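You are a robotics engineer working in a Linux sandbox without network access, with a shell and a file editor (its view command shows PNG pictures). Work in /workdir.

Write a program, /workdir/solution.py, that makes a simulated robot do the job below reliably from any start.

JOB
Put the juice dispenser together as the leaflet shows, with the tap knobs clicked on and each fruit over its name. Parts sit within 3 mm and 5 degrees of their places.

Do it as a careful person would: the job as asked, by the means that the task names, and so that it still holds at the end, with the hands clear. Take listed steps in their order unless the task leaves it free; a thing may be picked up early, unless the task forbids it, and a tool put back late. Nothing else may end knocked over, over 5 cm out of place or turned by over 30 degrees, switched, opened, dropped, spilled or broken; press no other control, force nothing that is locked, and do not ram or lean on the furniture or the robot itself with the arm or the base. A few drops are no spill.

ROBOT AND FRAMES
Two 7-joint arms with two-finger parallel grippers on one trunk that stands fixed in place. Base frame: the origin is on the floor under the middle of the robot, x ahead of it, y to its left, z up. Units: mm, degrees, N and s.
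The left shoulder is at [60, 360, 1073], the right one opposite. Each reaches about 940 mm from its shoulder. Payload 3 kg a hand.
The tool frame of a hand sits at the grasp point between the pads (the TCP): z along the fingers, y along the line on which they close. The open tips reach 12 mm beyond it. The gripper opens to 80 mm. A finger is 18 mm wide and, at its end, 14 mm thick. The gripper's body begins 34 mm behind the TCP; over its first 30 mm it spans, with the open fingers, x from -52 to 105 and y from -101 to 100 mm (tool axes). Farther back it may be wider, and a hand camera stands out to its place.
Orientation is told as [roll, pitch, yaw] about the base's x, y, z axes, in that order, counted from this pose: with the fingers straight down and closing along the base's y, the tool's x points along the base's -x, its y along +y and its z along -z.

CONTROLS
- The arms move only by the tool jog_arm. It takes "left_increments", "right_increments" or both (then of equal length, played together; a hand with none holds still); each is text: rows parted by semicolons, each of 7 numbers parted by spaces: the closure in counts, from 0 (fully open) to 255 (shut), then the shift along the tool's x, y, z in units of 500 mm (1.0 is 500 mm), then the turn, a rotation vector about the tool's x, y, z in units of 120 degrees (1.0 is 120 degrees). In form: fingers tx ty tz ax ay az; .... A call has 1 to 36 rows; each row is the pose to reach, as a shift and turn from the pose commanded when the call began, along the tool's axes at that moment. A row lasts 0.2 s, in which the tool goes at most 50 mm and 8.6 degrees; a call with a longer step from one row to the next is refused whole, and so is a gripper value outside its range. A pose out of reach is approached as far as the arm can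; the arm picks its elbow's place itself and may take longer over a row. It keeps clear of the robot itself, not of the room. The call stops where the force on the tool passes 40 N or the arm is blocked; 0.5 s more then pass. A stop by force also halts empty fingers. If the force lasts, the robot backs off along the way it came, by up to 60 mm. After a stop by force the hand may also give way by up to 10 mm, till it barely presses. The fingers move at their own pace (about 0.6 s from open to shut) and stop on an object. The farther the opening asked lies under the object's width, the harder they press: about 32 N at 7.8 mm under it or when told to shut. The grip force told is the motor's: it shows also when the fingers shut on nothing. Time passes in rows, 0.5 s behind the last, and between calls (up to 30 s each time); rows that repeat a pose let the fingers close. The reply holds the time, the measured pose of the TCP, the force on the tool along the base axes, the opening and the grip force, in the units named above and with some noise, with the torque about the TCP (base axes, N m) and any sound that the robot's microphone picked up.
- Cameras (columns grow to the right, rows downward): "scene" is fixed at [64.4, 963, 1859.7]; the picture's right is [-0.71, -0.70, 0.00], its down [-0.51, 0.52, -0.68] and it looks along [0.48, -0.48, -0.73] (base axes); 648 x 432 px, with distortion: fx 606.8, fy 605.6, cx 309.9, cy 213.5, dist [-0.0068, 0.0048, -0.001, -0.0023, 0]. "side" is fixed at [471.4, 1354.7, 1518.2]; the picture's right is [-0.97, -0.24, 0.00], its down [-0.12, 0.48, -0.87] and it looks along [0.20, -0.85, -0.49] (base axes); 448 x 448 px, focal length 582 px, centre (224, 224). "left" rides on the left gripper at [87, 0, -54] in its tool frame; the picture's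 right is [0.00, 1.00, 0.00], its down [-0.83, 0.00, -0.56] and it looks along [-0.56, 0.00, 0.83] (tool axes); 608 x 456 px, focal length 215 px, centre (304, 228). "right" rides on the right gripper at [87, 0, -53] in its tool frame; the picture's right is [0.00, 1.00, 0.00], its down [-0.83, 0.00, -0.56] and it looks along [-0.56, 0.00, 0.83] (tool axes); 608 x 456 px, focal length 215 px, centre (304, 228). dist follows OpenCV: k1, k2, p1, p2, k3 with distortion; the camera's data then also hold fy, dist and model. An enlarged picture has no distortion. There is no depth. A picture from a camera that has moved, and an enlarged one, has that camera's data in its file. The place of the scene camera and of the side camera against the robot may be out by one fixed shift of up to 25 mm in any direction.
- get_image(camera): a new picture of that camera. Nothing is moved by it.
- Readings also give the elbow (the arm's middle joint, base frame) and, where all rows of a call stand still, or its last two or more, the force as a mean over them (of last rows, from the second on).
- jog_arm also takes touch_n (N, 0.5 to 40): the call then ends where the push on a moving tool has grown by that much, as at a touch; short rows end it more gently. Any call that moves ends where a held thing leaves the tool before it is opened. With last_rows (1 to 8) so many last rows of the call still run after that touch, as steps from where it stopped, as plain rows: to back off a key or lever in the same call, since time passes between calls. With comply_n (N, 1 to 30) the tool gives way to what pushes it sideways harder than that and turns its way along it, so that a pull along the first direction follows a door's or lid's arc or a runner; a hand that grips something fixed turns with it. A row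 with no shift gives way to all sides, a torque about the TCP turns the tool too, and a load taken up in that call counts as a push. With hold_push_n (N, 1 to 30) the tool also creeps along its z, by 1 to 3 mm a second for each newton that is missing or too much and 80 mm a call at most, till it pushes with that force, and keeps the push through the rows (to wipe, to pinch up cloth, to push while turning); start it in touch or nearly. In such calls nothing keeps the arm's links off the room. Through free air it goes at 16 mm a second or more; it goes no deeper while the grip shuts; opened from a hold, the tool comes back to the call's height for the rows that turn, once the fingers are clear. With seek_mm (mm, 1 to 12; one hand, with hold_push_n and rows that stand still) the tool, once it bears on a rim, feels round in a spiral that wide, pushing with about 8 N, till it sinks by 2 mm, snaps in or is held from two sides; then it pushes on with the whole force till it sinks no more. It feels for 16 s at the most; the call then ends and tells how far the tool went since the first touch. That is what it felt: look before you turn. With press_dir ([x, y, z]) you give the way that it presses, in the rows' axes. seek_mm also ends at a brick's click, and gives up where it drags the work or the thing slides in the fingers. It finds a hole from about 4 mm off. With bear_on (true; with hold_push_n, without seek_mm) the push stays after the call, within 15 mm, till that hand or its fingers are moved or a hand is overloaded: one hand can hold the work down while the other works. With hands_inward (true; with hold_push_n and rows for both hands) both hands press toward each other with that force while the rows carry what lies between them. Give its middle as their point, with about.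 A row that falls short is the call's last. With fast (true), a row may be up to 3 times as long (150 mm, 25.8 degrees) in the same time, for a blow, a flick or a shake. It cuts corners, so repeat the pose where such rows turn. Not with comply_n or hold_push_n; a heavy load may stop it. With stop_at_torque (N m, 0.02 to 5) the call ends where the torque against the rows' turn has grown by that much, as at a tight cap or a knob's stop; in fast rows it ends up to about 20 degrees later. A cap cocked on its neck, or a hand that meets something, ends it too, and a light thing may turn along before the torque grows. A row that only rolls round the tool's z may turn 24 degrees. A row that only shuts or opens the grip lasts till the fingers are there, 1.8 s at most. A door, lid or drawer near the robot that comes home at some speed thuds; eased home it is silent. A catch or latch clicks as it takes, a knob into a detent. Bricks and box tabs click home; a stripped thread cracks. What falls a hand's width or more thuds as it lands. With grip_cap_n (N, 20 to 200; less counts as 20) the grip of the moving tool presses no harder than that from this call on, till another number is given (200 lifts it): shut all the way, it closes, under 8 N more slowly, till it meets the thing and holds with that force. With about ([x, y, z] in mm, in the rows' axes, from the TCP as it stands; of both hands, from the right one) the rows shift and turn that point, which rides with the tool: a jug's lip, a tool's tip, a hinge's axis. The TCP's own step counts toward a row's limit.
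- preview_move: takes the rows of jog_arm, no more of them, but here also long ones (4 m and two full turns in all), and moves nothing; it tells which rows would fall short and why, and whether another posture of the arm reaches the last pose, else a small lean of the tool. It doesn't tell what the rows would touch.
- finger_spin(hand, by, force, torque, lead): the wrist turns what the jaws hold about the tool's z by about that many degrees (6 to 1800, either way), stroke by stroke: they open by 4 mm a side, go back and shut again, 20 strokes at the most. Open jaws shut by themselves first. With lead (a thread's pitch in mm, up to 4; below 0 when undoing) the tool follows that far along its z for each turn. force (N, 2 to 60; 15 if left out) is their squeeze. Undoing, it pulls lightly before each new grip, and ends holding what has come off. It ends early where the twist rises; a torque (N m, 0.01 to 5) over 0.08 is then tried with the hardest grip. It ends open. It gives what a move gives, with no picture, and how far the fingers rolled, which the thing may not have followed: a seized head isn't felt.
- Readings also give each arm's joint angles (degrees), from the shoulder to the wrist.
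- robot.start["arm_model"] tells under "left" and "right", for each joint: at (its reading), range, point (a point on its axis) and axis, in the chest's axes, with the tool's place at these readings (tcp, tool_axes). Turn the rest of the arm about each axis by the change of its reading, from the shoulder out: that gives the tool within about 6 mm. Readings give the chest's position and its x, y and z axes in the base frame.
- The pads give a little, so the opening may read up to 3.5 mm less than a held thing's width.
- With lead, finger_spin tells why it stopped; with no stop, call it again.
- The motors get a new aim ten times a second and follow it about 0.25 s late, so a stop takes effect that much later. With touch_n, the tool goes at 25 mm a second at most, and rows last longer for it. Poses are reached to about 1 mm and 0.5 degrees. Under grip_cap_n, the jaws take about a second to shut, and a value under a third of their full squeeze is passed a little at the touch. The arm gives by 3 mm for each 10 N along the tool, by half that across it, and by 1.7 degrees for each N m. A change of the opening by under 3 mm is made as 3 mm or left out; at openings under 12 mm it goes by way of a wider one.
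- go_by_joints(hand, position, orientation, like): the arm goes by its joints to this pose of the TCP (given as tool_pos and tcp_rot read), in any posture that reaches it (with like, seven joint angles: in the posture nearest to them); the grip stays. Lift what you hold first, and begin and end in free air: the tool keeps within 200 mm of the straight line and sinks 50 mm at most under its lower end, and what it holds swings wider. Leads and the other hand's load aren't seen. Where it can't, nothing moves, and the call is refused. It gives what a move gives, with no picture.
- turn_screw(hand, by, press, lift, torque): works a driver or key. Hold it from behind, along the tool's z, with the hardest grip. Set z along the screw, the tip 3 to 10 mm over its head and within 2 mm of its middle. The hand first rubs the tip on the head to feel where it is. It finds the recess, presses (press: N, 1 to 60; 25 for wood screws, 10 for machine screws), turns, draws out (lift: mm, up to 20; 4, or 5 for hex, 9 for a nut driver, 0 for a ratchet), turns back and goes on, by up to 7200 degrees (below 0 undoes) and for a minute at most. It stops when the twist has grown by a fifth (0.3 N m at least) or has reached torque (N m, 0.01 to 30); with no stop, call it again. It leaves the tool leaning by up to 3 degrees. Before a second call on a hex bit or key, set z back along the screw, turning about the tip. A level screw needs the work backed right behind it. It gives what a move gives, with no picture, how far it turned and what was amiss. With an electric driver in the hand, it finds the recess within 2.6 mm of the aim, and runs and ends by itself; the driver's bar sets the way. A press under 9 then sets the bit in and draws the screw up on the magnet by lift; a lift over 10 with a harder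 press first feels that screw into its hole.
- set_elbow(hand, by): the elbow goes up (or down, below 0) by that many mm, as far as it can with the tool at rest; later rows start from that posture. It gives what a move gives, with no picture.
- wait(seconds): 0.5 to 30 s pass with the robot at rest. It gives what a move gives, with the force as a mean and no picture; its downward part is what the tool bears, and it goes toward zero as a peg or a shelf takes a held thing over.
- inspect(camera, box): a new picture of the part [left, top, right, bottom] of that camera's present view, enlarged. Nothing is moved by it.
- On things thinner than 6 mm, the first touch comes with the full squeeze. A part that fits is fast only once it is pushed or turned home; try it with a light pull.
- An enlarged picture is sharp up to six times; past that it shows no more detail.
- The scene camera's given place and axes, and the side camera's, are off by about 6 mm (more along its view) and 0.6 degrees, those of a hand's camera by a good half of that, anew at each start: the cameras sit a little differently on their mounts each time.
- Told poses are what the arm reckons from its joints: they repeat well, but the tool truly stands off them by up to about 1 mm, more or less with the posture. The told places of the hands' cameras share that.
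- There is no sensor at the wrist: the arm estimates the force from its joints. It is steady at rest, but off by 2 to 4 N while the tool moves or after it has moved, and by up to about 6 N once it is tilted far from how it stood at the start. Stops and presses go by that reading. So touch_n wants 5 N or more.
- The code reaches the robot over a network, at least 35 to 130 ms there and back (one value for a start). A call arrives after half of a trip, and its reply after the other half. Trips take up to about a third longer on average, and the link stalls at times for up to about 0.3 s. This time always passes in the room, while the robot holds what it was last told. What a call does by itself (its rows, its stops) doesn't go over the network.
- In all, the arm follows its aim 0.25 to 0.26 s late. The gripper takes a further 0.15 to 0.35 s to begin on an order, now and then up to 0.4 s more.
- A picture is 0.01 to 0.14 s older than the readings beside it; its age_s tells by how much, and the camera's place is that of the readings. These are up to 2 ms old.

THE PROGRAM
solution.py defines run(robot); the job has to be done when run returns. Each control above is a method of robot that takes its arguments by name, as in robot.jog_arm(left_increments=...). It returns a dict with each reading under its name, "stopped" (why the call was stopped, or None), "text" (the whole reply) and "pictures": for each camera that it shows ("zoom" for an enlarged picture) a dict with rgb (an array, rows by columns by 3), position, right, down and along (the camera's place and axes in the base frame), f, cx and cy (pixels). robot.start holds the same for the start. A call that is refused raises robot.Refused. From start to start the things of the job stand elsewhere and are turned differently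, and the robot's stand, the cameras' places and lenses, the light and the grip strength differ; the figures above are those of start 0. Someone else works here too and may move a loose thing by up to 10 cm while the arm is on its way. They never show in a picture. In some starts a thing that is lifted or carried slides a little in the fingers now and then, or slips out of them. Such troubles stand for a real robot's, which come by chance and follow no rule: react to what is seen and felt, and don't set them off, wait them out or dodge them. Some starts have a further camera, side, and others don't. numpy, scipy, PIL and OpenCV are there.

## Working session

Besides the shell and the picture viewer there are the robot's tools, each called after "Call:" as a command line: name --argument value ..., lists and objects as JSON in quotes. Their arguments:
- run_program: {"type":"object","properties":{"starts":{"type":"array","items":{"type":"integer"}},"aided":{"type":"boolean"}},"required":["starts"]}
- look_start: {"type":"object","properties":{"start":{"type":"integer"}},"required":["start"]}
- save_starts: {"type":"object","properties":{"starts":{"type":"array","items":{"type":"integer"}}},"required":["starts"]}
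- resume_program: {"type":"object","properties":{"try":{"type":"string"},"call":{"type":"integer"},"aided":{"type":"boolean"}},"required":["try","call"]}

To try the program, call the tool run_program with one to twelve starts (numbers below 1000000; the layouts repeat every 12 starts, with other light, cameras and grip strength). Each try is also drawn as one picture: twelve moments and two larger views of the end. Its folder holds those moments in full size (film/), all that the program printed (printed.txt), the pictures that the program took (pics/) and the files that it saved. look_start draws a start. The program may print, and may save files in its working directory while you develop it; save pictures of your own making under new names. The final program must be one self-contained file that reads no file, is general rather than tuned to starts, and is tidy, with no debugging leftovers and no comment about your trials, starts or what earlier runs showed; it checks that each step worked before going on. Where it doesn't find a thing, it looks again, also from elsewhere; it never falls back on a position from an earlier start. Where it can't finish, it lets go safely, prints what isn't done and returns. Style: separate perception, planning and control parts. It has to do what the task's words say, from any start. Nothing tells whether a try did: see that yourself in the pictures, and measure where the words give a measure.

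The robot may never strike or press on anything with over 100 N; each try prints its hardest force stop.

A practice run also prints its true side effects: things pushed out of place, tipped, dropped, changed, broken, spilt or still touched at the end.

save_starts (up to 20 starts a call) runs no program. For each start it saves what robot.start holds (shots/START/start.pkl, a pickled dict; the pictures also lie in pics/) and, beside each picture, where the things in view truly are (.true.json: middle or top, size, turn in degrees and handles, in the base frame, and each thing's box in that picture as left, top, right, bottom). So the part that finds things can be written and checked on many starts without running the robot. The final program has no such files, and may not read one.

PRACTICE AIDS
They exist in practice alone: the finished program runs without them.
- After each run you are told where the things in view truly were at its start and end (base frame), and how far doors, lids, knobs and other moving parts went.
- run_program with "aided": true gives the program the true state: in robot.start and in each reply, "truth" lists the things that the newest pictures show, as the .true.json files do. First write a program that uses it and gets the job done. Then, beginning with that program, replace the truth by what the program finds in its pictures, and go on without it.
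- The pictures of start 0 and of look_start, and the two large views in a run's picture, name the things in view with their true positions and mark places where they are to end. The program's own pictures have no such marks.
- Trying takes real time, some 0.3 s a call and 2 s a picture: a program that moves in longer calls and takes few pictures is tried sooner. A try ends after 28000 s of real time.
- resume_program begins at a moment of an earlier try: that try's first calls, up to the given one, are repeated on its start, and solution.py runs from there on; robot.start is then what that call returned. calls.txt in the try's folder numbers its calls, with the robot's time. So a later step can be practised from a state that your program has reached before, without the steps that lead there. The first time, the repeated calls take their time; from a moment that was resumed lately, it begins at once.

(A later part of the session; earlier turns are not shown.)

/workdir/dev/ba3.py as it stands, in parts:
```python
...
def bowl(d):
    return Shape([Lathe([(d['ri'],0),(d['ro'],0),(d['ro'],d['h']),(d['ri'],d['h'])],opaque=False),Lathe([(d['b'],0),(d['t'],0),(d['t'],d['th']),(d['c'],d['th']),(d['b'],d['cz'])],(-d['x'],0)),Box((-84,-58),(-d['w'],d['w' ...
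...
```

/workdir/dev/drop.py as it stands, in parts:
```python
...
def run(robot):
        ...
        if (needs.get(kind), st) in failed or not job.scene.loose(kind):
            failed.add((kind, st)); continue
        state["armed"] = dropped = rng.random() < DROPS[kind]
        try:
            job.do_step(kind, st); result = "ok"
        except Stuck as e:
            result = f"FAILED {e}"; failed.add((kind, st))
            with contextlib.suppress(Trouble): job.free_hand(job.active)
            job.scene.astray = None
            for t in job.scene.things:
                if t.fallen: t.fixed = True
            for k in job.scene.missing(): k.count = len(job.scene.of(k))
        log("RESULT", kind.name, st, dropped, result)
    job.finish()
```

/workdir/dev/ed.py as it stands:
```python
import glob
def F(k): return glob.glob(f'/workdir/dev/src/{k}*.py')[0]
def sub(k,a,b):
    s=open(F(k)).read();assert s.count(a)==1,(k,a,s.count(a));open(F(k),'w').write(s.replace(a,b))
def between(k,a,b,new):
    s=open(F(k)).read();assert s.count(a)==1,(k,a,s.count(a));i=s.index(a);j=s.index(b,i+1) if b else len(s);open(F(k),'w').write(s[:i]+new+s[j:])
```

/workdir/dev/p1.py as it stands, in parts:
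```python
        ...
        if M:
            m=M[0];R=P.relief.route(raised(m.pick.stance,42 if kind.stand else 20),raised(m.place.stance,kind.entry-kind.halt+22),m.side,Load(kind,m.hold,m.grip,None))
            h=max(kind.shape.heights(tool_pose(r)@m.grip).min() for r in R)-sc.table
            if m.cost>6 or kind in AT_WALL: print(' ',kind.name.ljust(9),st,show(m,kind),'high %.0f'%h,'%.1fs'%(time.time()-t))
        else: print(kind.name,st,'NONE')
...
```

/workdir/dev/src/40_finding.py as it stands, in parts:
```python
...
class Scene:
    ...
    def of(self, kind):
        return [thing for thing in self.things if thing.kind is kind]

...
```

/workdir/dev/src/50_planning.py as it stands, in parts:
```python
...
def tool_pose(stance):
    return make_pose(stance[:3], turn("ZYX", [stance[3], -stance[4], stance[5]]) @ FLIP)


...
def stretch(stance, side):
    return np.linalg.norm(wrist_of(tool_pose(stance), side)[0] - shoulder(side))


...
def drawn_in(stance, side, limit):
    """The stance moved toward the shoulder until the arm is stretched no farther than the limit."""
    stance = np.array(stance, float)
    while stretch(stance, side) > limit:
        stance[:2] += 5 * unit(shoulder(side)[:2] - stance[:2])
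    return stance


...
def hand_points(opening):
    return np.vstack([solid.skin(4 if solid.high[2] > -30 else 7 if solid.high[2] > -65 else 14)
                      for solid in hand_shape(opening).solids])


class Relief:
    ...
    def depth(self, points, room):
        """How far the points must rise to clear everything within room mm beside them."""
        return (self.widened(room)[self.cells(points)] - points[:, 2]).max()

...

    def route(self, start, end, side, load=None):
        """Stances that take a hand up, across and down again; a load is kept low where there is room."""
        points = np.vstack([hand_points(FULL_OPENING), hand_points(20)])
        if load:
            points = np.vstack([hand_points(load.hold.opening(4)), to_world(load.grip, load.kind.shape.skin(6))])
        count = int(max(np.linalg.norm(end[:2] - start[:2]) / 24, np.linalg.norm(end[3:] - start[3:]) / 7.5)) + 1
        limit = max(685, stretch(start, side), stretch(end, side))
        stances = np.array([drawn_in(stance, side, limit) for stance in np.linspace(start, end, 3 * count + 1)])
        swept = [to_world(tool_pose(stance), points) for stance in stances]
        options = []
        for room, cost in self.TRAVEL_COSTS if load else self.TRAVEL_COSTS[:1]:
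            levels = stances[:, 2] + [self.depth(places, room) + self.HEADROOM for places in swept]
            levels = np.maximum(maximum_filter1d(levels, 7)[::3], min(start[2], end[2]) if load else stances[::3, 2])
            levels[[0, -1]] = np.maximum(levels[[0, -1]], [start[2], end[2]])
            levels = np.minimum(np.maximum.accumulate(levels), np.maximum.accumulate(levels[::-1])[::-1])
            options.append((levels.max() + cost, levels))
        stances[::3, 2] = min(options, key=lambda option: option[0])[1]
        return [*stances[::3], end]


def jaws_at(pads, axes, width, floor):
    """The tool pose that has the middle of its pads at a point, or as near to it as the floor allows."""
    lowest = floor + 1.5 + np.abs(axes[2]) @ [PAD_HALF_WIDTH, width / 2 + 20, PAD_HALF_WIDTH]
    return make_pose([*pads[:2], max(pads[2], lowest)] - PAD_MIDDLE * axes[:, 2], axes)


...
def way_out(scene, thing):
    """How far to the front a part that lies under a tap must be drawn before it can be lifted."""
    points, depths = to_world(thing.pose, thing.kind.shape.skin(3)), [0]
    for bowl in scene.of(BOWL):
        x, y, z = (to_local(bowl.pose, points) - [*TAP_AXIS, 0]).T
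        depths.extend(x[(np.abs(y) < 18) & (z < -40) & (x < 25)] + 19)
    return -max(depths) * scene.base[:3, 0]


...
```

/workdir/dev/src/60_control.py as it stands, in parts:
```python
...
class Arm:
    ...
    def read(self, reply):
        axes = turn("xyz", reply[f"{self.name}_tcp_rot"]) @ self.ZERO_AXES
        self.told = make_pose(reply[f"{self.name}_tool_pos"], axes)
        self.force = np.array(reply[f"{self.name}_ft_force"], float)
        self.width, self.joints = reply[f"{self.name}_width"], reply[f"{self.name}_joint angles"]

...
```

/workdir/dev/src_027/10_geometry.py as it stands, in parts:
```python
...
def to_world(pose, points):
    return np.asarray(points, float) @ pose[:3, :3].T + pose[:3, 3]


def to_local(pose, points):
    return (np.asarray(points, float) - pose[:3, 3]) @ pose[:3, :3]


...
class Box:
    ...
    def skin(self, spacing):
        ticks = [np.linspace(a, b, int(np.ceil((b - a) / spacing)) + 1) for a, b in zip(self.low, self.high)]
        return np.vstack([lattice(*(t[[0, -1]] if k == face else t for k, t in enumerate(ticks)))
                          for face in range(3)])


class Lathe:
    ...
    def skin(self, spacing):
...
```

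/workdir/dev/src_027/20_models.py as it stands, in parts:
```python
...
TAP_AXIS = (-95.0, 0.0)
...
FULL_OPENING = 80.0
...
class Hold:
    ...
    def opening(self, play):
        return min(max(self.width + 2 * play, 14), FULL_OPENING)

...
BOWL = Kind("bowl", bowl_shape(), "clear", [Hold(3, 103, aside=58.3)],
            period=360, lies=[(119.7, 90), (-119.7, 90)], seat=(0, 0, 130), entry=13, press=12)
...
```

```bash
cd /workdir; (python3 dev/p1.py 0 1 2 3 4 5 > /tmp/a.txt &  python3 dev/p1.py 6 7 8 9 10 11 > /tmp/b.txt; wait); cat /tmp/a.txt /tmp/b.txt | grep -E "start|drip|NONE" | awk '/start/{printf "\n%s", $2; next}{for(i=1;i<=NF;i++) if($i=="high") printf " %s%s:%s", $2,$3,$(i+1)}'; echo; cat /tmp/a.txt /tmp/b.txt | grep -E "drip.*high 1[0-9][0-9]" | tr -s ' ' | head -8;  cat /tmp/a.txt /tmp/b.txt | grep -v -E "drip|total" | tr -s ' ' | cut -c1-110
```

```text
0 pan1:156 pan-1:156 grid1:156 grid-1:50
1 pan1:156 pan-1:156 grid1:50 grid-1:50
2 pan1:156 pan-1:156 grid1:50 grid-1:50
3 pan1:156 pan-1:156 grid1:50 grid-1:50
4 pan1:156 pan-1:156 grid1:50 grid-1:156
5 pan1:156 pan-1:156 grid1:50 grid-1:50
6 pan1:156 pan-1:156 grid1:50 grid-1:50
7 pan1:156 pan-1:156 grid1:50 grid-1:50
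8 pan1:156 pan-1:156 grid1:50 grid-1:50
9 pan1:156 pan-1:156 grid1:50 grid-1:50
10 pan1:156 pan-1:156 grid1:50 grid-1:50
11 pan1:156 pan-1:156 grid1:156 grid-1:50
 drip pan 1 arm 1 pick [183. -10.] place [180. -10.] hold 4 cost 4.1 (0.7+0.4+0.0) tilt 0 high 156 1.5s
 drip pan -1 arm -1 pick [-199. -10.] place [-180. -10.] hold 1 cost 2.1 (0.7+0.5+0.0) tilt 0 high 156 2.4s
 drip grid 1 arm 1 pick [179. -10.] place [180. -10.] hold 1 cost 2.1 (0.6+0.4+0.0) tilt 0 high 156 1.6s
 drip pan 1 arm 1 pick [193. -10.] place [180. -10.] hold 1 cost 1.7 (0.7+0.4+0.0) tilt 0 high 156 2.1s
 drip pan -1 arm -1 pick [-204. -10.] place [-180. -10.] hold 1 cost 1.8 (0.7+0.5+0.0) tilt 0 high 156 2.0s
 drip pan 1 arm 1 pick [211. -10.] place [180. -10.] hold 1 cost 1.9 (0.8+0.5+0.0) tilt 0 high 156 2.2s
 drip pan -1 arm -1 pick [-182. -10.] place [-180. -10.] hold 1 cost 2.9 (1.9+0.4+0.0) tilt 0 high 156 2.3s
 drip pan 1 arm 1 pick [187. -10.] place [180. -10.] hold 1 cost 2.9 (1.9+0.4+0.0) tilt 0 high 156 1.6s
start 0
 mango 1 arm -1 pick [15. 44.] place [30. 44.] hold 0 cost 9.1 (4.0+2.9+0.0) tilt 0 high 303 1.7s
start 1
start 2
start 3
 mango 1 arm -1 pick [15. 44.] place [30. 44.] hold 0 cost 9.3 (4.0+3.1+0.0) tilt 0 high 303 1.7s
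start 4
start 5
 mango 1 arm -1 pick [15. 44.] place [30. 44.] hold 0 cost 9.2 (4.0+3.0+0.0) tilt 0 high 303 1.8s
start 6
 mango 1 arm -1 pick [15. 44.] place [30. 44.] hold 0 cost 9.1 (4.0+3.0+0.0) tilt 0 high 303 1.7s
start 7
 paddle -1 arm 1 pick [108. -30.] place [180. -30.] hold 0 cost 8.6 (4.2+1.8+0.0) tilt 0 high 271 1.5s
start 8
 mango 1 arm -1 pick [15. 44.] place [30. 44.] hold 0 cost 9.1 (4.1+2.9+0.0) tilt 0 high 303 1.8s
start 9
 mango 1 arm -1 pick [15. 44.] place [30. 44.] hold 0 cost 9.2 (4.0+3.0+0.0) tilt 0 high 303 1.9s
start 10
 knob -1 arm -1 pick [-135. -30.] place [-165. -30.] hold 0 cost 7.1 (6.5+0.6+0.0) tilt 0 high 218 2.0s
start 11
 bearing -1 arm -1 pick [-90. -20.] place [-150. -20.] hold 1 cost 6.4 (2.7+1.9+0.0) tilt 0 high 219 1.7s
 mango 1 arm -1 pick [15. 44.] place [30. 44.] hold 0 cost 9.1 (4.1+2.9+0.0) tilt 0 high 303 1.8s
```

```bash
cd /workdir; cat > /tmp/e.py <<'E'
exec(open('/workdir/dev/ed.py').read())
between('50','    def route(self, start, end, side, load=None):','def jaws_at','''    def route(self, start, end, side, load=None):
        """Stances that take a hand up, across and down again; a load is kept low, by a detour if that helps."""
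        points = np.vstack([hand_points(FULL_OPENING), hand_points(20)])
        if load:
            points = np.vstack([hand_points(load.hold.opening(4)), to_world(load.grip, load.kind.shape.skin(6))])
        count = int(max(np.linalg.norm(end[:2] - start[:2]) / 24, np.linalg.norm(end[3:] - start[3:]) / 7.5)) + 1
        limit = max(685, stretch(start, side), stretch(end, side))
        shares, options = np.linspace(0, 1, 3 * count + 1)[:, None], []
        for bend in (0, 1, -1) if load else (0,):
            curve = start + (end - start) * (shares + shares * (1 - shares) * [bend, -bend, 0, 0, 0, 0])
            stances = np.array([drawn_in(stance, side, limit) for stance in curve])
            swept = [to_world(tool_pose(stance), points) for stance in stances]
            for room, cost in self.TRAVEL_COSTS if load else self.TRAVEL_COSTS[:1]:
                levels = stances[:, 2] + [self.depth(places, room) + self.HEADROOM for places in swept]
                least = min(start[2], end[2]) if load else stances[::3, 2]
                levels = np.maximum(maximum_filter1d(levels, 7)[::3], least)
                levels[[0, -1]] = np.maximum(levels[[0, -1]], [start[2], end[2]])
                levels = np.minimum(np.maximum.accumulate(levels), np.maximum.accumulate(levels[::-1])[::-1])
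                options.append((levels.max() + cost + 35 * abs(bend), np.c_[stances[::3, :2], levels, stances[::3, 3:]]))
        return [*min(options, key=lambda option: option[0])[1], end]


''')
sub('50','''    for bowl in scene.of(BOWL):
        x, y, z = (to_local(bowl.pose, points) - [*TAP_AXIS, 0]).T
        depths.extend(x[(np.abs(y) < 18) & (z < -40) & (x < 25)] + 19)''','''    for bowl in scene.of(BOWL):
        x, y, z = (to_local(bowl.pose, points) - [*TAP_AXIS, 0]).T
        depths.extend(x[(np.abs(y) < 18) & (z < -40) & (x < 25) & bowl.fixed] + 19)''')
E
python3 /tmp/e.py; (python3 dev/p1.py 0 1 2 3 4 5 > /tmp/a.txt &  python3 dev/p1.py 6 7 8 9 10 11 > /tmp/b.txt; wait); cat /tmp/a.txt /tmp/b.txt | grep -E "start|drip|NONE" | awk '/start/{printf "\n%s", $2; next}{for(i=1;i<=NF;i++) if($i=="high") printf " %s%s:%s", $2,$3,$(i+1)}'; grep total /tmp/a.txt | head -2
```

```text
0 pan1:156 pan-1:156 grid1:156 grid-1:50
1 pan1:156 pan-1:156 grid1:50 grid-1:50
2 pan1:156 pan-1:156 grid1:50 grid-1:50
3 pan1:156 pan-1:156 grid1:50 grid-1:50
4 pan1:156 pan-1:156 grid1:50 grid-1:156
5 pan1:156 pan-1:156 grid1:50 grid-1:50
6 pan1:156 pan-1:156 grid1:50 grid-1:50
7 pan1:156 pan-1:156 grid1:50 grid-1:50
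8 pan1:156 pan-1:156 grid1:50 grid-1:50
9 pan1:156 pan-1:156 grid1:50 grid-1:50
10 pan1:156 pan-1:156 grid1:50 grid-1:50
11 pan1:156 pan-1:156 grid1:156 grid-1:50  total 42s
  total 38s
```

```bash
cd /workdir; sed -i 's/raised(m.place.stance,kind.entry-kind.halt+22),m.side/raised(m.place.stance,kind.entry-kind.halt+22)-np.r_[22*(kind in AT_WALL),0,0,0,0,0],m.side/' dev/p1.py; sed -i "s/if m.cost>6 or kind in AT_WALL: print(/R=np.array(R);bent=np.abs(np.cross(unit(R[-1,:2]-R[0,:2]),R[:,:2]-R[0,:2])).max()\n            if m.cost>6 or kind in AT_WALL or bent>5: print('bent %.0f'%bent,/" dev/p1.py;  (python3 -W ignore dev/p1.py 0 1 2 3 4 5 > /tmp/a.txt &  python3 -W ignore dev/p1.py 6 7 8 9 10 11 > /tmp/b.txt; wait); cat /tmp/a.txt /tmp/b.txt | grep -E "start|bent|NONE" | sed 's/drip //' | awk '/start/{printf "\n%s", $2; next}{for(i=1;i<=NF;i++) if($i=="high") printf " %s%s:%s(%s)", $3,$4,$(i+1),$2}'
```

```text
0 pan1:44(0) pan-1:34(0) grid1:50(0) grid-1:52(0) mango1:303(0)
1 pan1:34(0) pan-1:41(0) grid1:50(0) grid-1:52(0)
2 pan1:34(0) pan-1:44(0) grid1:50(0) grid-1:52(0)
3 pan1:35(0) pan-1:38(0) grid1:50(0) grid-1:50(0) mango1:303(0)
4 pan1:38(0) pan-1:36(0) grid1:52(0) grid-1:50(0)
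5 pan1:44(0) pan-1:36(0) grid1:50(0) grid-1:50(0) mango1:303(0)
6 pan1:44(0) pan-1:44(0) grid1:50(0) grid-1:52(0) mango1:303(0)
7 pan1:44(0) pan-1:44(0) grid1:50(0) grid-1:50(0) paddle-1:271(0)
8 pan1:44(0) pan-1:34(0) grid1:50(0) grid-1:50(0) mango1:303(0)
9 pan1:40(0) pan-1:36(0) grid1:50(0) grid-1:50(0) mango1:303(0)
10 pan1:44(0) pan-1:40(0) grid1:50(0) grid-1:52(0) knob-1:218(0)
11 pan1:34(0) pan-1:34(0) grid1:50(0) grid-1:50(0) bearing-1:219(0) mango1:303(0)
```

```bash
cd /workdir; cat > /tmp/e.py <<'E'
exec(open('/workdir/dev/ed.py').read())
s=open('/workdir/dev/src_027/50_planning.py').read();i=s.index('    def route(self');j=s.index('def jaws_at')
between('50','    def route(self, start, end, side, load=None):','def jaws_at',s[i:j])
E
python3 /tmp/e.py; sed -i 's/job.scene.astray = None/job.scene.astray = []/' dev/drop.py; grep -n "astray" dev/src/*.py | cut -c1-150; python3 build.py
```

```text
dev/src/40_finding.py:318:    A part is astray from when the jaws close on it until it is seen at rest again. A thing that
dev/src/40_finding.py:328:        self.astray, self.unseen = [], []
dev/src/40_finding.py:340:        return [kind for kind in SEARCH_ORDER if len(self.of(kind)) + self.astray.count(kind) < kind.count]
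dev/src/40_finding.py:358:        self.astray.append(thing.kind)
dev/src/40_finding.py:364:            self.astray.append(thing.kind)
dev/src/40_finding.py:374:        self.astray.remove(thing.kind)
dev/src/40_finding.py:463:        """How well two views agree with the astray part near a point, however it lies, and its pose."""
dev/src/70_job.py:127:        if self.scene.astray and arm.stance[2] < stance[2] - 20:
dev/src/70_job.py:145:        """Find an astray part, however it lies: what is suspected from one viewpoint is checked from the next."""
dev/src/70_job.py:180:        for kind in list(self.scene.astray):
dev/src/70_job.py:223:            self.scene.astray.append(kind)
2365 lines
```

Call:
run_program --starts '[36,37,38,39,40,41,42,43,44,45,46,47]'

```text
start 36: the program ran to its end; ended at 1249 s after 697 calls; force stops 0; side effects: none; picture: runs/028_start36/film.png
truly, at the start (base frame, mm): drip pan middle [611.0, 303.0, 751.0], turned -87.0 degrees; drip grid middle [597.0, 377.0, 754.0], turned -91.0 degrees; bowl seal middle [592.0, 452.0, 746.0], turned -98.0 degrees; paddle bearing middle [697.0, 594.0, 748.0], turned -63.0 degrees; dispenser bowl middle [826.0, 340.0, 802.0], turned -90.0 degrees; stirring paddle middle [705.0, 503.0, 790.0], turned -95.0 degrees; bowl lid middle [843.0, 516.0, 756.0], turned -74.0 degrees; tap piston middle [713.0, 405.0, 769.0], turned -90.0 degrees; mango topper middle [757.0, -205.0, 787.0], turned -90.0 degrees; drip pan middle [625.0, -101.0, 751.0], turned -108.0 degrees; drip grid middle [635.0, -201.0, 754.0], turned -76.0 degrees; bowl seal middle [645.0, -277.0, 746.0], turned -91.0 degrees; paddle bearing middle [640.0, -384.0, 748.0], turned -67.0 degrees; dispenser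 bowl middle [826.0, -140.0, 802.0], turned -90.0 degrees; stirring paddle middle [727.0, -309.0, 790.0], turned -94.0 degrees; bowl lid middle [852.0, -312.0, 756.0], turned -90.0 degrees
truly, at the end (base frame, mm): drip pan middle [660.0, 171.0, 757.0], turned -90.0 degrees; drip grid middle [661.0, 171.0, 764.0], turned -90.0 degrees; bowl seal middle [775.0, 172.0, 876.0], turned -113.0 degrees; paddle bearing middle [775.0, 172.0, 928.0], turned -63.0 degrees; dispenser bowl middle [751.0, 172.0, 932.0], turned -90.0 degrees; stirring paddle middle [775.0, 171.0, 939.0], turned -90.0 degrees; bowl lid middle [775.0, 171.0, 1004.0], turned -104.0 degrees; tap piston middle [680.0, 172.0, 908.0], turned -90.0 degrees; mango topper middle [774.0, 171.0, 1032.0], turned -75.0 degrees; drip pan middle [660.0, 27.0, 757.0], turned -90.0 degrees; drip grid middle [660.0, 28.0, 764.0], turned -90.0 degrees; bowl seal middle [775.0, 28.0, 876.0], turned -92.0 degrees; paddle bearing middle [775.0, 28.0, 928.0], turned -52.0 degrees; dispenser bowl middle [751.0, 27.0, 932.0], turned -90.0 degrees; stirring paddle middle [775.0, 27.0, 939.0], turned -90.0 degrees; bowl lid middle [774.0, 27.0, 1004.0], turned -60.0 degrees
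drip pan: it is no longer where it was

start 37: the program ran to its end; ended at 1191 s after 680 calls; force stops 2, the hardest at 40 N; side effects: none; picture: runs/028_start37/film.png
truly, at the start (base frame, mm): drip pan middle [635.0, 198.0, 751.0], turned -77.0 degrees; drip grid middle [619.0, 294.0, 754.0], turned -95.0 degrees; bowl seal middle [594.0, 380.0, 746.0], turned -91.0 degrees; paddle bearing middle [666.0, 347.0, 748.0], turned -111.0 degrees; dispenser bowl middle [826.0, 240.0, 802.0], turned -90.0 degrees; stirring paddle middle [729.0, 399.0, 790.0], turned -85.0 degrees; bowl lid middle [855.0, 408.0, 756.0], turned -88.0 degrees; tap piston middle [713.0, 305.0, 769.0], turned -90.0 degrees; mango topper middle [757.0, -305.0, 787.0], turned -90.0 degrees; drip pan middle [626.0, -193.0, 751.0], turned -113.0 degrees; drip grid middle [634.0, -292.0, 754.0], turned -78.0 degrees; bowl seal middle [652.0, -393.0, 746.0], turned -106.0 degrees; paddle bearing middle [594.0, -412.0, 748.0], turned -89.0 degrees; dispenser bowl middle [826.0, -240.0, 802.0], turned -90.0 degrees; stirring paddle middle [783.0, -390.0, 790.0], turned -70.0 degrees; bowl lid middle [927.0, -396.0, 756.0], turned -86.0 degrees
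truly, at the end (base frame, mm): drip pan middle [659.0, 71.0, 757.0], turned -90.0 degrees; drip grid middle [660.0, 72.0, 764.0], turned -90.0 degrees; bowl seal middle [775.0, 72.0, 876.0], turned -91.0 degrees; paddle bearing middle [775.0, 72.0, 928.0], turned -111.0 degrees; dispenser bowl middle [751.0, 72.0, 932.0], turned -89.0 degrees; stirring paddle middle [775.0, 72.0, 939.0], turned -90.0 degrees; bowl lid middle [775.0, 71.0, 1004.0], turned -105.0 degrees; tap piston middle [680.0, 71.0, 908.0], turned -90.0 degrees; mango topper middle [775.0, 70.0, 1032.0], turned -60.0 degrees; drip pan middle [659.0, -73.0, 757.0], turned -90.0 degrees; drip grid middle [660.0, -72.0, 764.0], turned -90.0 degrees; bowl seal middle [775.0, -72.0, 876.0], turned -109.0 degrees; dispenser bowl middle [750.0, -73.0, 932.0], turned -90.0 degrees; stirring paddle middle [775.0, -72.0, 939.0], turned 0.0 degrees; bowl lid middle [774.0, -72.0, 1004.0], turned -71.0 degrees; tap piston middle [679.0, -72.0, 908.0], turned -88.0 degrees

start 38: the program ran to its end; ended at 1230 s after 701 calls; force stops 0; side effects: none; picture: runs/028_start38/film.png
truly, at the start (base frame, mm): drip pan middle [626.0, 209.0, 751.0], turned -59.0 degrees; drip grid middle [606.0, 297.0, 754.0], turned -89.0 degrees; bowl seal middle [592.0, 389.0, 746.0], turned -78.0 degrees; paddle bearing middle [658.0, 463.0, 748.0], turned -78.0 degrees; dispenser bowl middle [826.0, 240.0, 802.0], turned -90.0 degrees; stirring paddle middle [702.0, 396.0, 790.0], turned -93.0 degrees; bowl lid middle [848.0, 424.0, 756.0], turned -101.0 degrees; tap piston middle [713.0, 305.0, 769.0], turned -90.0 degrees; mango topper middle [757.0, -305.0, 787.0], turned -90.0 degrees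; drip pan middle [630.0, -202.0, 751.0], turned -92.0 degrees; drip grid middle [629.0, -284.0, 754.0], turned -74.0 degrees; bowl seal middle [638.0, -380.0, 746.0], turned -99.0 degrees; paddle bearing middle [571.0, -360.0, 748.0], turned -121.0 degrees; dispenser bowl middle [826.0, -240.0, 802.0], turned -90.0 degrees; stirring paddle middle [733.0, -419.0, 790.0], turned -99.0 degrees; bowl lid middle [891.0, -397.0, 756.0], turned -103.0 degrees
truly, at the end (base frame, mm): drip pan middle [660.0, 71.0, 757.0], turned -90.0 degrees; drip grid middle [661.0, 72.0, 764.0], turned -90.0 degrees; bowl seal middle [775.0, 71.0, 877.0], turned -109.0 degrees; paddle bearing middle [775.0, 71.0, 928.0], turned -78.0 degrees; dispenser bowl middle [750.0, 72.0, 932.0], turned -89.0 degrees; stirring paddle middle [775.0, 71.0, 939.0], turned -90.0 degrees; bowl lid middle [775.0, 72.0, 1004.0], turned -116.0 degrees; tap piston middle [680.0, 71.0, 909.0], turned -90.0 degrees; mango topper middle [774.0, 71.0, 1032.0], turned -60.0 degrees; drip pan middle [659.0, -72.0, 757.0], turned -90.0 degrees; drip grid middle [659.0, -71.0, 764.0], turned -90.0 degrees; bowl seal middle [775.0, -72.0, 876.0], turned -99.0 degrees; paddle bearing middle [775.0, -72.0, 928.0], turned -123.0 degrees; dispenser bowl middle [751.0, -72.0, 932.0], turned -91.0 degrees; stirring paddle middle [775.0, -73.0, 939.0], turned -90.0 degrees; bowl lid middle [774.0, -72.0, 1004.0], turned -88.0 degrees
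bowl: it is no longer where it was

start 39: the program ran to its end; ended at 1189 s after 686 calls; force stops 0; side effects: none; picture: runs/028_start39/film.png
truly, at the start (base frame, mm): drip pan middle [603.0, 318.0, 751.0], turned -83.0 degrees; drip grid middle [628.0, 399.0, 754.0], turned -88.0 degrees; bowl seal middle [600.0, 489.0, 746.0], turned -95.0 degrees; paddle bearing middle [612.0, 595.0, 748.0], turned -61.0 degrees; dispenser bowl middle [826.0, 340.0, 802.0], turned -90.0 degrees; stirring paddle middle [705.0, 519.0, 790.0], turned -84.0 degrees; bowl lid middle [842.0, 521.0, 756.0], turned -93.0 degrees; tap piston middle [713.0, 405.0, 769.0], turned -90.0 degrees; mango topper middle [757.0, -205.0, 787.0], turned -90.0 degrees; drip pan middle [623.0, -100.0, 751.0], turned -80.0 degrees; drip grid middle [613.0, -207.0, 754.0], turned -83.0 degrees; bowl seal middle [600.0, -290.0, 746.0], turned -81.0 degrees; paddle bearing middle [637.0, -372.0, 748.0], turned -126.0 degrees; dispenser bowl middle [826.0, -140.0, 802.0], turned -90.0 degrees; stirring paddle middle [704.0, -290.0, 790.0], turned -93.0 degrees; bowl lid middle [861.0, -317.0, 756.0], turned -105.0 degrees
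truly, at the end (base frame, mm): drip pan middle [659.0, 171.0, 757.0], turned -90.0 degrees; drip grid middle [660.0, 171.0, 764.0], turned -90.0 degrees; bowl seal middle [775.0, 171.0, 876.0], turned -94.0 degrees; paddle bearing middle [775.0, 171.0, 928.0], turned -72.0 degrees; dispenser bowl middle [751.0, 172.0, 932.0], turned -90.0 degrees; stirring paddle middle [775.0, 171.0, 939.0], turned -90.0 degrees; bowl lid middle [775.0, 171.0, 1004.0], turned -124.0 degrees; tap piston middle [679.0, 171.0, 908.0], turned -105.0 degrees; mango topper middle [775.0, 171.0, 1032.0], turned -75.0 degrees; drip pan middle [659.0, 27.0, 757.0], turned -90.0 degrees; drip grid middle [659.0, 27.0, 764.0], turned -90.0 degrees; bowl seal middle [775.0, 28.0, 876.0], turned -7.0 degrees; paddle bearing middle [775.0, 28.0, 928.0], turned -117.0 degrees; dispenser bowl middle [751.0, 28.0, 932.0], turned -90.0 degrees; stirring paddle middle [775.0, 27.0, 939.0], turned -90.0 degrees; bowl lid middle [775.0, 27.0, 1004.0], turned -74.0 degrees

start 40: the program ran to its end; ended at 1250 s after 718 calls; force stops 0; side effects: none; picture: runs/028_start40/film.png
truly, at the start (base frame, mm): drip pan middle [610.0, 217.0, 751.0], turned -109.0 degrees; drip grid middle [637.0, 304.0, 754.0], turned -96.0 degrees; bowl seal middle [615.0, 380.0, 746.0], turned -89.0 degrees; paddle bearing middle [744.0, 507.0, 748.0], turned -95.0 degrees; dispenser bowl middle [826.0, 240.0, 802.0], turned -90.0 degrees; stirring paddle middle [705.0, 439.0, 790.0], turned -85.0 degrees; bowl lid middle [854.0, 398.0, 756.0], turned -92.0 degrees; tap piston middle [713.0, 305.0, 769.0], turned -90.0 degrees; mango topper middle [757.0, -305.0, 787.0], turned -90.0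 degrees; drip pan middle [611.0, -213.0, 751.0], turned -82.0 degrees; drip grid middle [626.0, -310.0, 754.0], turned -92.0 degrees; bowl seal middle [611.0, -397.0, 746.0], turned -84.0 degrees; paddle bearing middle [598.0, -472.0, 748.0], turned -119.0 degrees; dispenser bowl middle [826.0, -240.0, 802.0], turned -90.0 degrees; stirring paddle middle [710.0, -397.0, 790.0], turned -86.0 degrees; bowl lid middle [850.0, -422.0, 756.0], turned -76.0 degrees
truly, at the end (base frame, mm): drip pan middle [659.0, 72.0, 757.0], turned -90.0 degrees; drip grid middle [660.0, 72.0, 764.0], turned -90.0 degrees; bowl seal middle [775.0, 72.0, 876.0], turned -90.0 degrees; paddle bearing middle [775.0, 72.0, 928.0], turned -16.0 degrees; dispenser bowl middle [750.0, 72.0, 932.0], turned -89.0 degrees; stirring paddle middle [775.0, 72.0, 939.0], turned -90.0 degrees; bowl lid middle [774.0, 71.0, 1004.0], turned -107.0 degrees; tap piston middle [680.0, 71.0, 909.0], turned -89.0 degrees; mango topper middle [774.0, 71.0, 1032.0], turned -60.0 degrees; drip pan middle [659.0, -73.0, 757.0], turned -90.0 degrees; drip grid middle [659.0, -73.0, 764.0], turned -90.0 degrees; bowl seal middle [775.0, -72.0, 876.0], turned -54.0 degrees; dispenser bowl middle [751.0, -72.0, 932.0], turned -90.0 degrees; stirring paddle middle [775.0, -72.0, 939.0], turned -90.0 degrees; bowl lid middle [774.0, -73.0, 1004.0], turned -60.0 degrees; tap piston middle [680.0, -72.0, 909.0], turned -92.0 degrees
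drip grid: it slipped out of the fingers

start 41: the program ran to its end; ended at 1201 s after 682 calls; force stops 0; side effects: none; picture: runs/028_start41/film.png
truly, at the start (base frame, mm): drip pan middle [633.0, 312.0, 751.0], turned -90.0 degrees; drip grid middle [611.0, 389.0, 754.0], turned -86.0 degrees; bowl seal middle [602.0, 481.0, 746.0], turned -67.0 degrees; paddle bearing middle [597.0, 568.0, 748.0], turned -98.0 degrees; dispenser bowl middle [826.0, 340.0, 802.0], turned -90.0 degrees; stirring paddle middle [711.0, 512.0, 790.0], turned -80.0 degrees; bowl lid middle [841.0, 517.0, 756.0], turned -91.0 degrees; tap piston middle [713.0, 405.0, 769.0], turned -90.0 degrees; mango topper middle [757.0, -205.0, 787.0], turned -90.0 degrees; drip pan middle [602.0, -96.0, 751.0], turned -83.0 degrees; drip grid middle [622.0, -187.0, 754.0], turned -111.0 degrees; bowl seal middle [590.0, -267.0, 746.0], turned -87.0 degrees; paddle bearing middle [610.0, -324.0, 748.0], turned -77.0 degrees; dispenser bowl middle [826.0, -140.0, 802.0], turned -90.0 degrees; stirring paddle middle [716.0, -314.0, 790.0], turned -68.0 degrees; bowl lid middle [894.0, -328.0, 756.0], turned -76.0 degrees
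truly, at the end (base frame, mm): drip pan middle [659.0, 171.0, 757.0], turned -90.0 degrees; drip grid middle [659.0, 172.0, 764.0], turned -90.0 degrees; bowl seal middle [775.0, 172.0, 876.0], turned -68.0 degrees; paddle bearing middle [775.0, 172.0, 928.0], turned -118.0 degrees; dispenser bowl middle [751.0, 172.0, 932.0], turned -90.0 degrees; stirring paddle middle [775.0, 172.0, 939.0], turned -90.0 degrees; bowl lid middle [775.0, 172.0, 1004.0], turned -121.0 degrees; tap piston middle [680.0, 173.0, 909.0], turned -91.0 degrees; mango topper middle [774.0, 172.0, 1032.0], turned 0.0 degrees; drip pan middle [660.0, 28.0, 757.0], turned -90.0 degrees; drip grid middle [661.0, 28.0, 764.0], turned -90.0 degrees; bowl seal middle [775.0, 28.0, 876.0], turned -12.0 degrees; dispenser bowl middle [751.0, 28.0, 932.0], turned -90.0 degrees; stirring paddle middle [775.0, 28.0, 939.0], turned 0.0 degrees; bowl lid middle [775.0, 29.0, 1004.0], turned -46.0 degrees; tap piston middle [680.0, 28.0, 909.0], turned -102.0 degrees

start 42: the program ran to its end; ended at 1281 s after 712 calls; force stops 1, the hardest at 40 N; side effects: none; picture: runs/028_start42/film.png
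truly, at the start (base frame, mm): drip pan middle [612.0, 320.0, 751.0], turned -89.0 degrees; drip grid middle [626.0, 403.0, 754.0], turned -73.0 degrees; bowl seal middle [593.0, 502.0, 746.0], turned -87.0 degrees; paddle bearing middle [688.0, 558.0, 748.0], turned -112.0 degrees; dispenser bowl middle [826.0, 340.0, 802.0], turned -90.0 degrees; stirring paddle middle [716.0, 492.0, 790.0], turned -91.0 degrees; bowl lid middle [881.0, 494.0, 756.0], turned -73.0 degrees; tap piston middle [713.0, 405.0, 769.0], turned -90.0 degrees; mango topper middle [757.0, -205.0, 787.0], turned -90.0 degrees; drip pan middle [612.0, -103.0, 751.0], turned -109.0 degrees; drip grid middle [640.0, -188.0, 754.0], turned -94.0 degrees; bowl seal middle [607.0, -275.0, 746.0], turned -70.0 degrees; paddle bearing middle [655.0, -405.0, 748.0], turned -100.0 degrees; dispenser bowl middle [826.0, -140.0, 802.0], turned -90.0 degrees; stirring paddle middle [732.0, -318.0, 790.0], turned -80.0 degrees; bowl lid middle [911.0, -326.0, 756.0], turned -118.0 degrees
truly, at the end (base frame, mm): drip pan middle [660.0, 171.0, 757.0], turned -90.0 degrees; drip grid middle [660.0, 171.0, 764.0], turned -90.0 degrees; bowl seal middle [775.0, 171.0, 876.0], turned -103.0 degrees; paddle bearing middle [775.0, 171.0, 928.0], turned -118.0 degrees; dispenser bowl middle [751.0, 172.0, 932.0], turned -89.0 degrees; stirring paddle middle [776.0, 172.0, 939.0], turned -90.0 degrees; bowl lid middle [775.0, 172.0, 1004.0], turned -103.0 degrees; tap piston middle [680.0, 171.0, 909.0], turned -90.0 degrees; mango topper middle [776.0, 172.0, 1032.0], turned -75.0 degrees; drip pan middle [659.0, 28.0, 757.0], turned -90.0 degrees; drip grid middle [660.0, 28.0, 764.0], turned -90.0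 degrees; bowl seal middle [775.0, 28.0, 876.0], turned -54.0 degrees; dispenser bowl middle [750.0, 28.0, 932.0], turned -91.0 degrees; stirring paddle middle [775.0, 27.0, 939.0], turned -90.0 degrees; bowl lid middle [774.0, 27.0, 1004.0], turned -89.0 degrees; tap piston middle [679.0, 29.0, 909.0], turned -106.0 degrees
drip grid: it slipped out of the fingers

start 43: the program ran to its end; ended at 1101 s after 659 calls; force stops 0; side effects: none; picture: runs/028_start43/film.png
truly, at the start (base frame, mm): drip pan middle [619.0, 396.0, 751.0], turned -88.0 degrees; drip grid middle [634.0, 470.0, 754.0], turned -89.0 degrees; bowl seal middle [617.0, 546.0, 746.0], turned -107.0 degrees; paddle bearing middle [741.0, 707.0, 748.0], turned -123.0 degrees; dispenser bowl middle [826.0, 440.0, 802.0], turned -90.0 degrees; stirring paddle middle [712.0, 614.0, 790.0], turned -104.0 degrees; bowl lid middle [901.0, 613.0, 756.0], turned -94.0 degrees; tap piston middle [713.0, 505.0, 769.0], turned -90.0 degrees; mango topper middle [757.0, -105.0, 787.0], turned -90.0 degrees; drip pan middle [633.0, -9.0, 751.0], turned -90.0 degrees; drip grid middle [625.0, -81.0, 754.0], turned -88.0 degrees; bowl seal middle [611.0, -184.0, 746.0], turned -88.0 degrees; paddle bearing middle [598.0, -253.0, 748.0], turned -58.0 degrees; dispenser bowl middle [826.0, -40.0, 802.0], turned -90.0 degrees; stirring paddle middle [709.0, -203.0, 790.0], turned -72.0 degrees; bowl lid middle [877.0, -210.0, 756.0], turned -58.0 degrees
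truly, at the end (base frame, mm): drip pan middle [660.0, 271.0, 757.0], turned -90.0 degrees; drip grid middle [660.0, 272.0, 764.0], turned -90.0 degrees; bowl seal middle [775.0, 272.0, 876.0], turned -103.0 degrees; paddle bearing middle [775.0, 271.0, 928.0], turned -138.0 degrees; dispenser bowl middle [751.0, 271.0, 932.0], turned -89.0 degrees; stirring paddle middle [776.0, 272.0, 939.0], turned -90.0 degrees; bowl lid middle [774.0, 271.0, 1004.0], turned -110.0 degrees; tap piston middle [680.0, 271.0, 908.0], turned -89.0 degrees; mango topper middle [774.0, 271.0, 1032.0], turned -60.0 degrees; drip pan middle [659.0, 127.0, 757.0], turned -90.0 degrees; drip grid middle [659.0, 128.0, 764.0], turned -90.0 degrees; bowl seal middle [775.0, 128.0, 877.0], turned -60.0 degrees; paddle bearing middle [775.0, 127.0, 928.0], turned -12.0 degrees; dispenser bowl middle [751.0, 128.0, 932.0], turned -89.0 degrees; stirring paddle middle [775.0, 127.0, 939.0], turned 0.0 degrees; bowl lid middle [775.0, 127.0, 1004.0], turned -43.0 degrees
drip grid: it is no longer where it was

start 44: the program ran to its end; ended at 1146 s after 668 calls; force stops 0; side effects: none; picture: runs/028_start44/film.png
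truly, at the start (base frame, mm): drip pan middle [616.0, 305.0, 751.0], turned -106.0 degrees; drip grid middle [631.0, 385.0, 754.0], turned -92.0 degrees; bowl seal middle [599.0, 498.0, 746.0], turned -99.0 degrees; paddle bearing middle [612.0, 598.0, 748.0], turned -65.0 degrees; dispenser bowl middle [826.0, 340.0, 802.0], turned -90.0 degrees; stirring paddle middle [707.0, 508.0, 790.0], turned -84.0 degrees; bowl lid middle [906.0, 523.0, 756.0], turned -102.0 degrees; tap piston middle [713.0, 405.0, 769.0], turned -90.0 degrees; mango topper middle [757.0, -205.0, 787.0], turned -90.0 degrees; drip pan middle [632.0, -111.0, 751.0], turned -111.0 degrees; drip grid middle [613.0, -205.0, 754.0], turned -103.0 degrees; bowl seal middle [610.0, -295.0, 746.0], turned -100.0 degrees; paddle bearing middle [714.0, -408.0, 748.0], turned -124.0 degrees; dispenser bowl middle [826.0, -140.0, 802.0], turned -90.0 degrees; stirring paddle middle [717.0, -319.0, 790.0], turned -78.0 degrees; bowl lid middle [894.0, -303.0, 756.0], turned -75.0 degrees
truly, at the end (base frame, mm): drip pan middle [659.0, 171.0, 757.0], turned -90.0 degrees; drip grid middle [660.0, 172.0, 764.0], turned -90.0 degrees; bowl seal middle [775.0, 172.0, 876.0], turned -130.0 degrees; paddle bearing middle [775.0, 172.0, 928.0], turned -67.0 degrees; dispenser bowl middle [751.0, 172.0, 932.0], turned -89.0 degrees; stirring paddle middle [775.0, 172.0, 939.0], turned -90.0 degrees; bowl lid middle [774.0, 172.0, 1004.0], turned -132.0 degrees; tap piston middle [680.0, 171.0, 909.0], turned -90.0 degrees; mango topper middle [774.0, 172.0, 1032.0], turned -75.0 degrees; drip pan middle [659.0, 28.0, 757.0], turned -90.0 degrees; drip grid middle [660.0, 28.0, 764.0], turned -90.0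 degrees; bowl seal middle [775.0, 28.0, 876.0], turned -85.0 degrees; paddle bearing middle [775.0, 28.0, 928.0], turned -124.0 degrees; dispenser bowl middle [750.0, 28.0, 932.0], turned -90.0 degrees; stirring paddle middle [775.0, 29.0, 939.0], turned -90.0 degrees; bowl lid middle [775.0, 29.0, 1004.0], turned -45.0 degrees

start 45: the program ran to its end; ended at 1400 s after 804 calls; force stops 0; side effects: none; picture: runs/028_start45/film.png
truly, at the start (base frame, mm): drip pan middle [634.0, 304.0, 751.0], turned -92.0 degrees; drip grid middle [599.0, 395.0, 754.0], turned -77.0 degrees; bowl seal middle [602.0, 496.0, 746.0], turned -84.0 degrees; paddle bearing middle [708.0, 591.0, 748.0], turned -105.0 degrees; dispenser bowl middle [826.0, 340.0, 802.0], turned -90.0 degrees; stirring paddle middle [700.0, 491.0, 790.0], turned -95.0 degrees; bowl lid middle [861.0, 544.0, 756.0], turned -97.0 degrees; tap piston middle [713.0, 405.0, 769.0], turned -90.0 degrees; mango topper middle [757.0, -205.0, 787.0], turned -90.0 degrees; drip pan middle [616.0, -127.0, 751.0], turned -84.0 degrees; drip grid middle [626.0, -211.0, 754.0], turned -83.0 degrees; bowl seal middle [606.0, -286.0, 746.0], turned -85.0 degrees; paddle bearing middle [734.0, -395.0, 748.0], turned -91.0 degrees; dispenser bowl middle [826.0, -140.0, 802.0], turned -90.0 degrees; stirring paddle middle [754.0, -295.0, 790.0], turned -83.0 degrees; bowl lid middle [888.0, -318.0, 756.0], turned -88.0 degrees
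truly, at the end (base frame, mm): drip pan middle [659.0, 172.0, 757.0], turned -90.0 degrees; drip grid middle [659.0, 172.0, 764.0], turned -90.0 degrees; bowl seal middle [775.0, 172.0, 877.0], turned -109.0 degrees; paddle bearing middle [775.0, 172.0, 928.0], turned -105.0 degrees; dispenser bowl middle [752.0, 172.0, 932.0], turned -90.0 degrees; stirring paddle middle [775.0, 172.0, 939.0], turned -90.0 degrees; bowl lid middle [775.0, 174.0, 1004.0], turned -126.0 degrees; tap piston middle [681.0, 171.0, 908.0], turned -77.0 degrees; mango topper middle [776.0, 173.0, 1032.0], turned -79.0 degrees; drip pan middle [659.0, 28.0, 757.0], turned -90.0 degrees; drip grid middle [660.0, 28.0, 764.0], turned -91.0 degrees; bowl seal middle [775.0, 28.0, 876.0], turned 7.0 degrees; paddle bearing middle [775.0, 28.0, 928.0], turned -61.0 degrees; dispenser bowl middle [750.0, 28.0, 932.0], turned -90.0 degrees; stirring paddle middle [775.0, 29.0, 939.0], turned -90.0 degrees; bowl lid middle [774.0, 28.0, 1004.0], turned -58.0 degrees
seal: it is no longer where it was
lime: it slipped out of the fingers

start 46: the program ran to its end; ended at 1176 s after 686 calls; force stops 1, the hardest at 40 N; side effects: none; picture: runs/028_start46/film.png
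truly, at the start (base frame, mm): drip pan middle [635.0, 192.0, 751.0], turned -93.0 degrees; drip grid middle [631.0, 269.0, 754.0], turned -88.0 degrees; bowl seal middle [611.0, 355.0, 746.0], turned -92.0 degrees; paddle bearing middle [574.0, 436.0, 748.0], turned -58.0 degrees; dispenser bowl middle [826.0, 240.0, 802.0], turned -90.0 degrees; stirring paddle middle [704.0, 432.0, 790.0], turned -85.0 degrees; bowl lid middle [873.0, 413.0, 756.0], turned -101.0 degrees; tap piston middle [713.0, 305.0, 769.0], turned -90.0 degrees; mango topper middle [757.0, -305.0, 787.0], turned -90.0 degrees; drip pan middle [633.0, -229.0, 751.0], turned -90.0 degrees; drip grid middle [637.0, -312.0, 754.0], turned -90.0 degrees; bowl seal middle [597.0, -392.0, 746.0], turned -84.0 degrees; paddle bearing middle [674.0, -366.0, 748.0], turned -121.0 degrees; dispenser bowl middle [826.0, -240.0, 802.0], turned -90.0 degrees; stirring paddle middle [714.0, -441.0, 790.0], turned -84.0 degrees; bowl lid middle [844.0, -431.0, 756.0], turned -94.0 degrees
truly, at the end (base frame, mm): drip pan middle [659.0, 71.0, 757.0], turned -90.0 degrees; drip grid middle [659.0, 72.0, 764.0], turned -90.0 degrees; bowl seal middle [775.0, 72.0, 876.0], turned -91.0 degrees; paddle bearing middle [775.0, 72.0, 928.0], turned -74.0 degrees; dispenser bowl middle [750.0, 72.0, 932.0], turned -90.0 degrees; stirring paddle middle [775.0, 72.0, 939.0], turned -90.0 degrees; bowl lid middle [773.0, 72.0, 1004.0], turned -115.0 degrees; tap piston middle [679.0, 71.0, 908.0], turned -94.0 degrees; mango topper middle [773.0, 72.0, 1032.0], turned -60.0 degrees; drip pan middle [659.0, -71.0, 757.0], turned -90.0 degrees; drip grid middle [659.0, -71.0, 764.0], turned -91.0 degrees; bowl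 seal middle [775.0, -72.0, 876.0], turned -87.0 degrees; paddle bearing middle [775.0, -72.0, 928.0], turned -133.0 degrees; dispenser bowl middle [750.0, -72.0, 932.0], turned -90.0 degrees; stirring paddle middle [776.0, -72.0, 939.0], turned 0.0 degrees; bowl lid middle [774.0, -72.0, 1004.0], turned -64.0 degrees

start 47: the program ran to its end; ended at 1236 s after 699 calls; force stops 0; side effects: none; picture: runs/028_start47/film.png
truly, at the start (base frame, mm): drip pan middle [599.0, 293.0, 751.0], turned -86.0 degrees; drip grid middle [599.0, 405.0, 754.0], turned -99.0 degrees; bowl seal middle [622.0, 486.0, 746.0], turned -72.0 degrees; paddle bearing middle [613.0, 544.0, 748.0], turned -99.0 degrees; dispenser bowl middle [826.0, 340.0, 802.0], turned -90.0 degrees; stirring paddle middle [721.0, 531.0, 790.0], turned -64.0 degrees; bowl lid middle [851.0, 531.0, 756.0], turned -92.0 degrees; tap piston middle [713.0, 405.0, 769.0], turned -90.0 degrees; mango topper middle [757.0, -205.0, 787.0], turned -90.0 degrees; drip pan middle [638.0, -90.0, 751.0], turned -91.0 degrees; drip grid middle [632.0, -187.0, 754.0], turned -105.0 degrees; bowl seal middle [593.0, -280.0, 746.0], turned -86.0 degrees; paddle bearing middle [688.0, -246.0, 748.0], turned -101.0 degrees; dispenser bowl middle [826.0, -140.0, 802.0], turned -90.0 degrees; stirring paddle middle [722.0, -325.0, 790.0], turned -106.0 degrees; bowl lid middle [855.0, -322.0, 756.0], turned -90.0 degrees
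truly, at the end (base frame, mm): drip pan middle [659.0, 171.0, 757.0], turned -90.0 degrees; drip grid middle [659.0, 171.0, 764.0], turned -90.0 degrees; bowl seal middle [775.0, 172.0, 876.0], turned -102.0 degrees; paddle bearing middle [775.0, 171.0, 928.0], turned -94.0 degrees; dispenser bowl middle [750.0, 172.0, 932.0], turned -90.0 degrees; stirring paddle middle [774.0, 171.0, 939.0], turned -90.0 degrees; bowl lid middle [775.0, 172.0, 1004.0], turned -123.0 degrees; tap piston middle [679.0, 173.0, 908.0], turned -104.0 degrees; mango topper middle [775.0, 172.0, 1032.0], turned -75.0 degrees; drip pan middle [660.0, 27.0, 757.0], turned -90.0 degrees; drip grid middle [661.0, 27.0, 764.0], turned -90.0 degrees; bowl seal middle [775.0, 28.0, 876.0], turned 18.0 degrees; paddle bearing middle [775.0, 28.0, 928.0], turned -151.0 degrees; dispenser bowl middle [750.0, 27.0, 932.0], turned -90.0 degrees; stirring paddle middle [775.0, 28.0, 940.0], turned -90.0 degrees; bowl lid middle [774.0, 27.0, 1004.0], turned -60.0 degrees
bearing: it is no longer where it was
```

```bash
cd /workdir; ls runs/028_start36 runs/028_start36/film; for s in 37 42 46; do echo == $s; awk '/=====/{st=$0} /passed its limit/{print st; print p2; print p1; print substr($0,1,170)} {p2=p1;p1=$0}' runs/028_start$s/log.txt | tr -s ' '; done; for s in 36 37 38 39 40 41 42 43 44 45 46 47; do echo -n "$s: "; awk '/=====/{k=$3} k=="knob" && / gap /{printf "%s/%s ", $3,$4} k=="knob" && /left d/{printf "[%.1f] ", $4} k=="lime" && / gap /{printf "L%s ", $3}' runs/028_start$s/log.txt; echo; done
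```

```text
runs/028_start36:
calls.txt
film
film.png
log.txt
pics
printed.txt
solution.py
views.pkl

runs/028_start36/film:
00_0s.png
01_54s.png
02_96s.png
03_134s.png
04_196s.png
05_285s.png
06_441s.png
07_607s.png
08_788s.png
09_926s.png
10_1086s.png
11_1249s.png
== 37
 447 ===== bearing 1
 507 push [774.8 71.5 935.3] [-2. 2. 16.] 13.2
 508 push [774.9 71.5 935.1] [-5. 3. 23.] 13.2
 510 ! stopped in row 4 (left hand): the force on the tool passed its limit at 40 N (the readings are from ['stopped in row 4 (left hand): the force on the tool pa
 514 ===== bearing -1
 574 push [774.6 -72.2 935.6] [-2. 0. 15.] 13.2
 575 push [774.8 -72.2 935.3] [-5. -1. 22.] 13.2
 577 ! stopped in row 4 (right hand): the force on the tool passed its limit at 40 N (the readings are from ['stopped in row 4 (right hand): the force on the tool p
== 42
 324 ===== seal 1
 346 likeness seal [1. 1.] d[ 0.2 -0.4 -0. ] r[ 0. -0. 0.]
 346 track d[ 0.2 -0.4 -0. ] r[ 0. -0. 0.] 
 352 ! stopped in row 1 (left hand): the force on the tool passed its limit at 40 N (the readings are from ['stopped in row 1 (left hand): the force on the tool pa
== 46
 430 ===== bearing 1
 489 push [775.2 71.5 935.6] [-3. 1. 19.] 13.3
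 490 push [775.4 71.5 934.9] [-5. 2. 25.] 13.3
 491 ! stopped in row 4 (left hand): the force on the tool passed its limit at 40 N (the readings are from ['stopped in row 4 (left hand): the force on the tool pa
36: 1.3/False 0.1/True [0.5] 1.4/False 0.3/True [1.1] L0.5 
37: 2.1/False 0.5/True [0.9] 1.3/False -0.1/True [0.5] L0.7 
38: 1.3/False -0.0/True [-0.0] 1.4/False 0.1/True [0.4] L0.7 
39: 2.9/False -0.0/True [0.6] 3.4/False -0.5/True [-0.0] L0.6 
40: 1.3/False -0.0/True [0.4] 1.7/False 0.3/True [0.0] L0.8 
41: 2.1/False 0.0/True [-0.0] 1.4/False -0.0/True [1.1] L0.5 
42: 1.5/False 0.2/True [0.6] 1.7/False 0.4/True [0.0] L0.2 
43: 1.4/False 0.2/True [0.5] 1.2/False 0.2/True [0.0] L0.5 
44: 1.8/False 0.4/True [0.5] 1.4/False -0.0/True [0.5] L0.4 
45: 4.0/False 4.0/False 3.9/False 3.4/False 0.6/True [0.9] 1.6/False 0.0/True [0.3] L-0.3 
46: 1.7/False 0.1/True [0.2] 1.5/False 0.4/True [0.9] L0.3 
47: 1.4/False 0.3/True [1.0] 1.8/False 0.3/True [0.0] L0.2 
```

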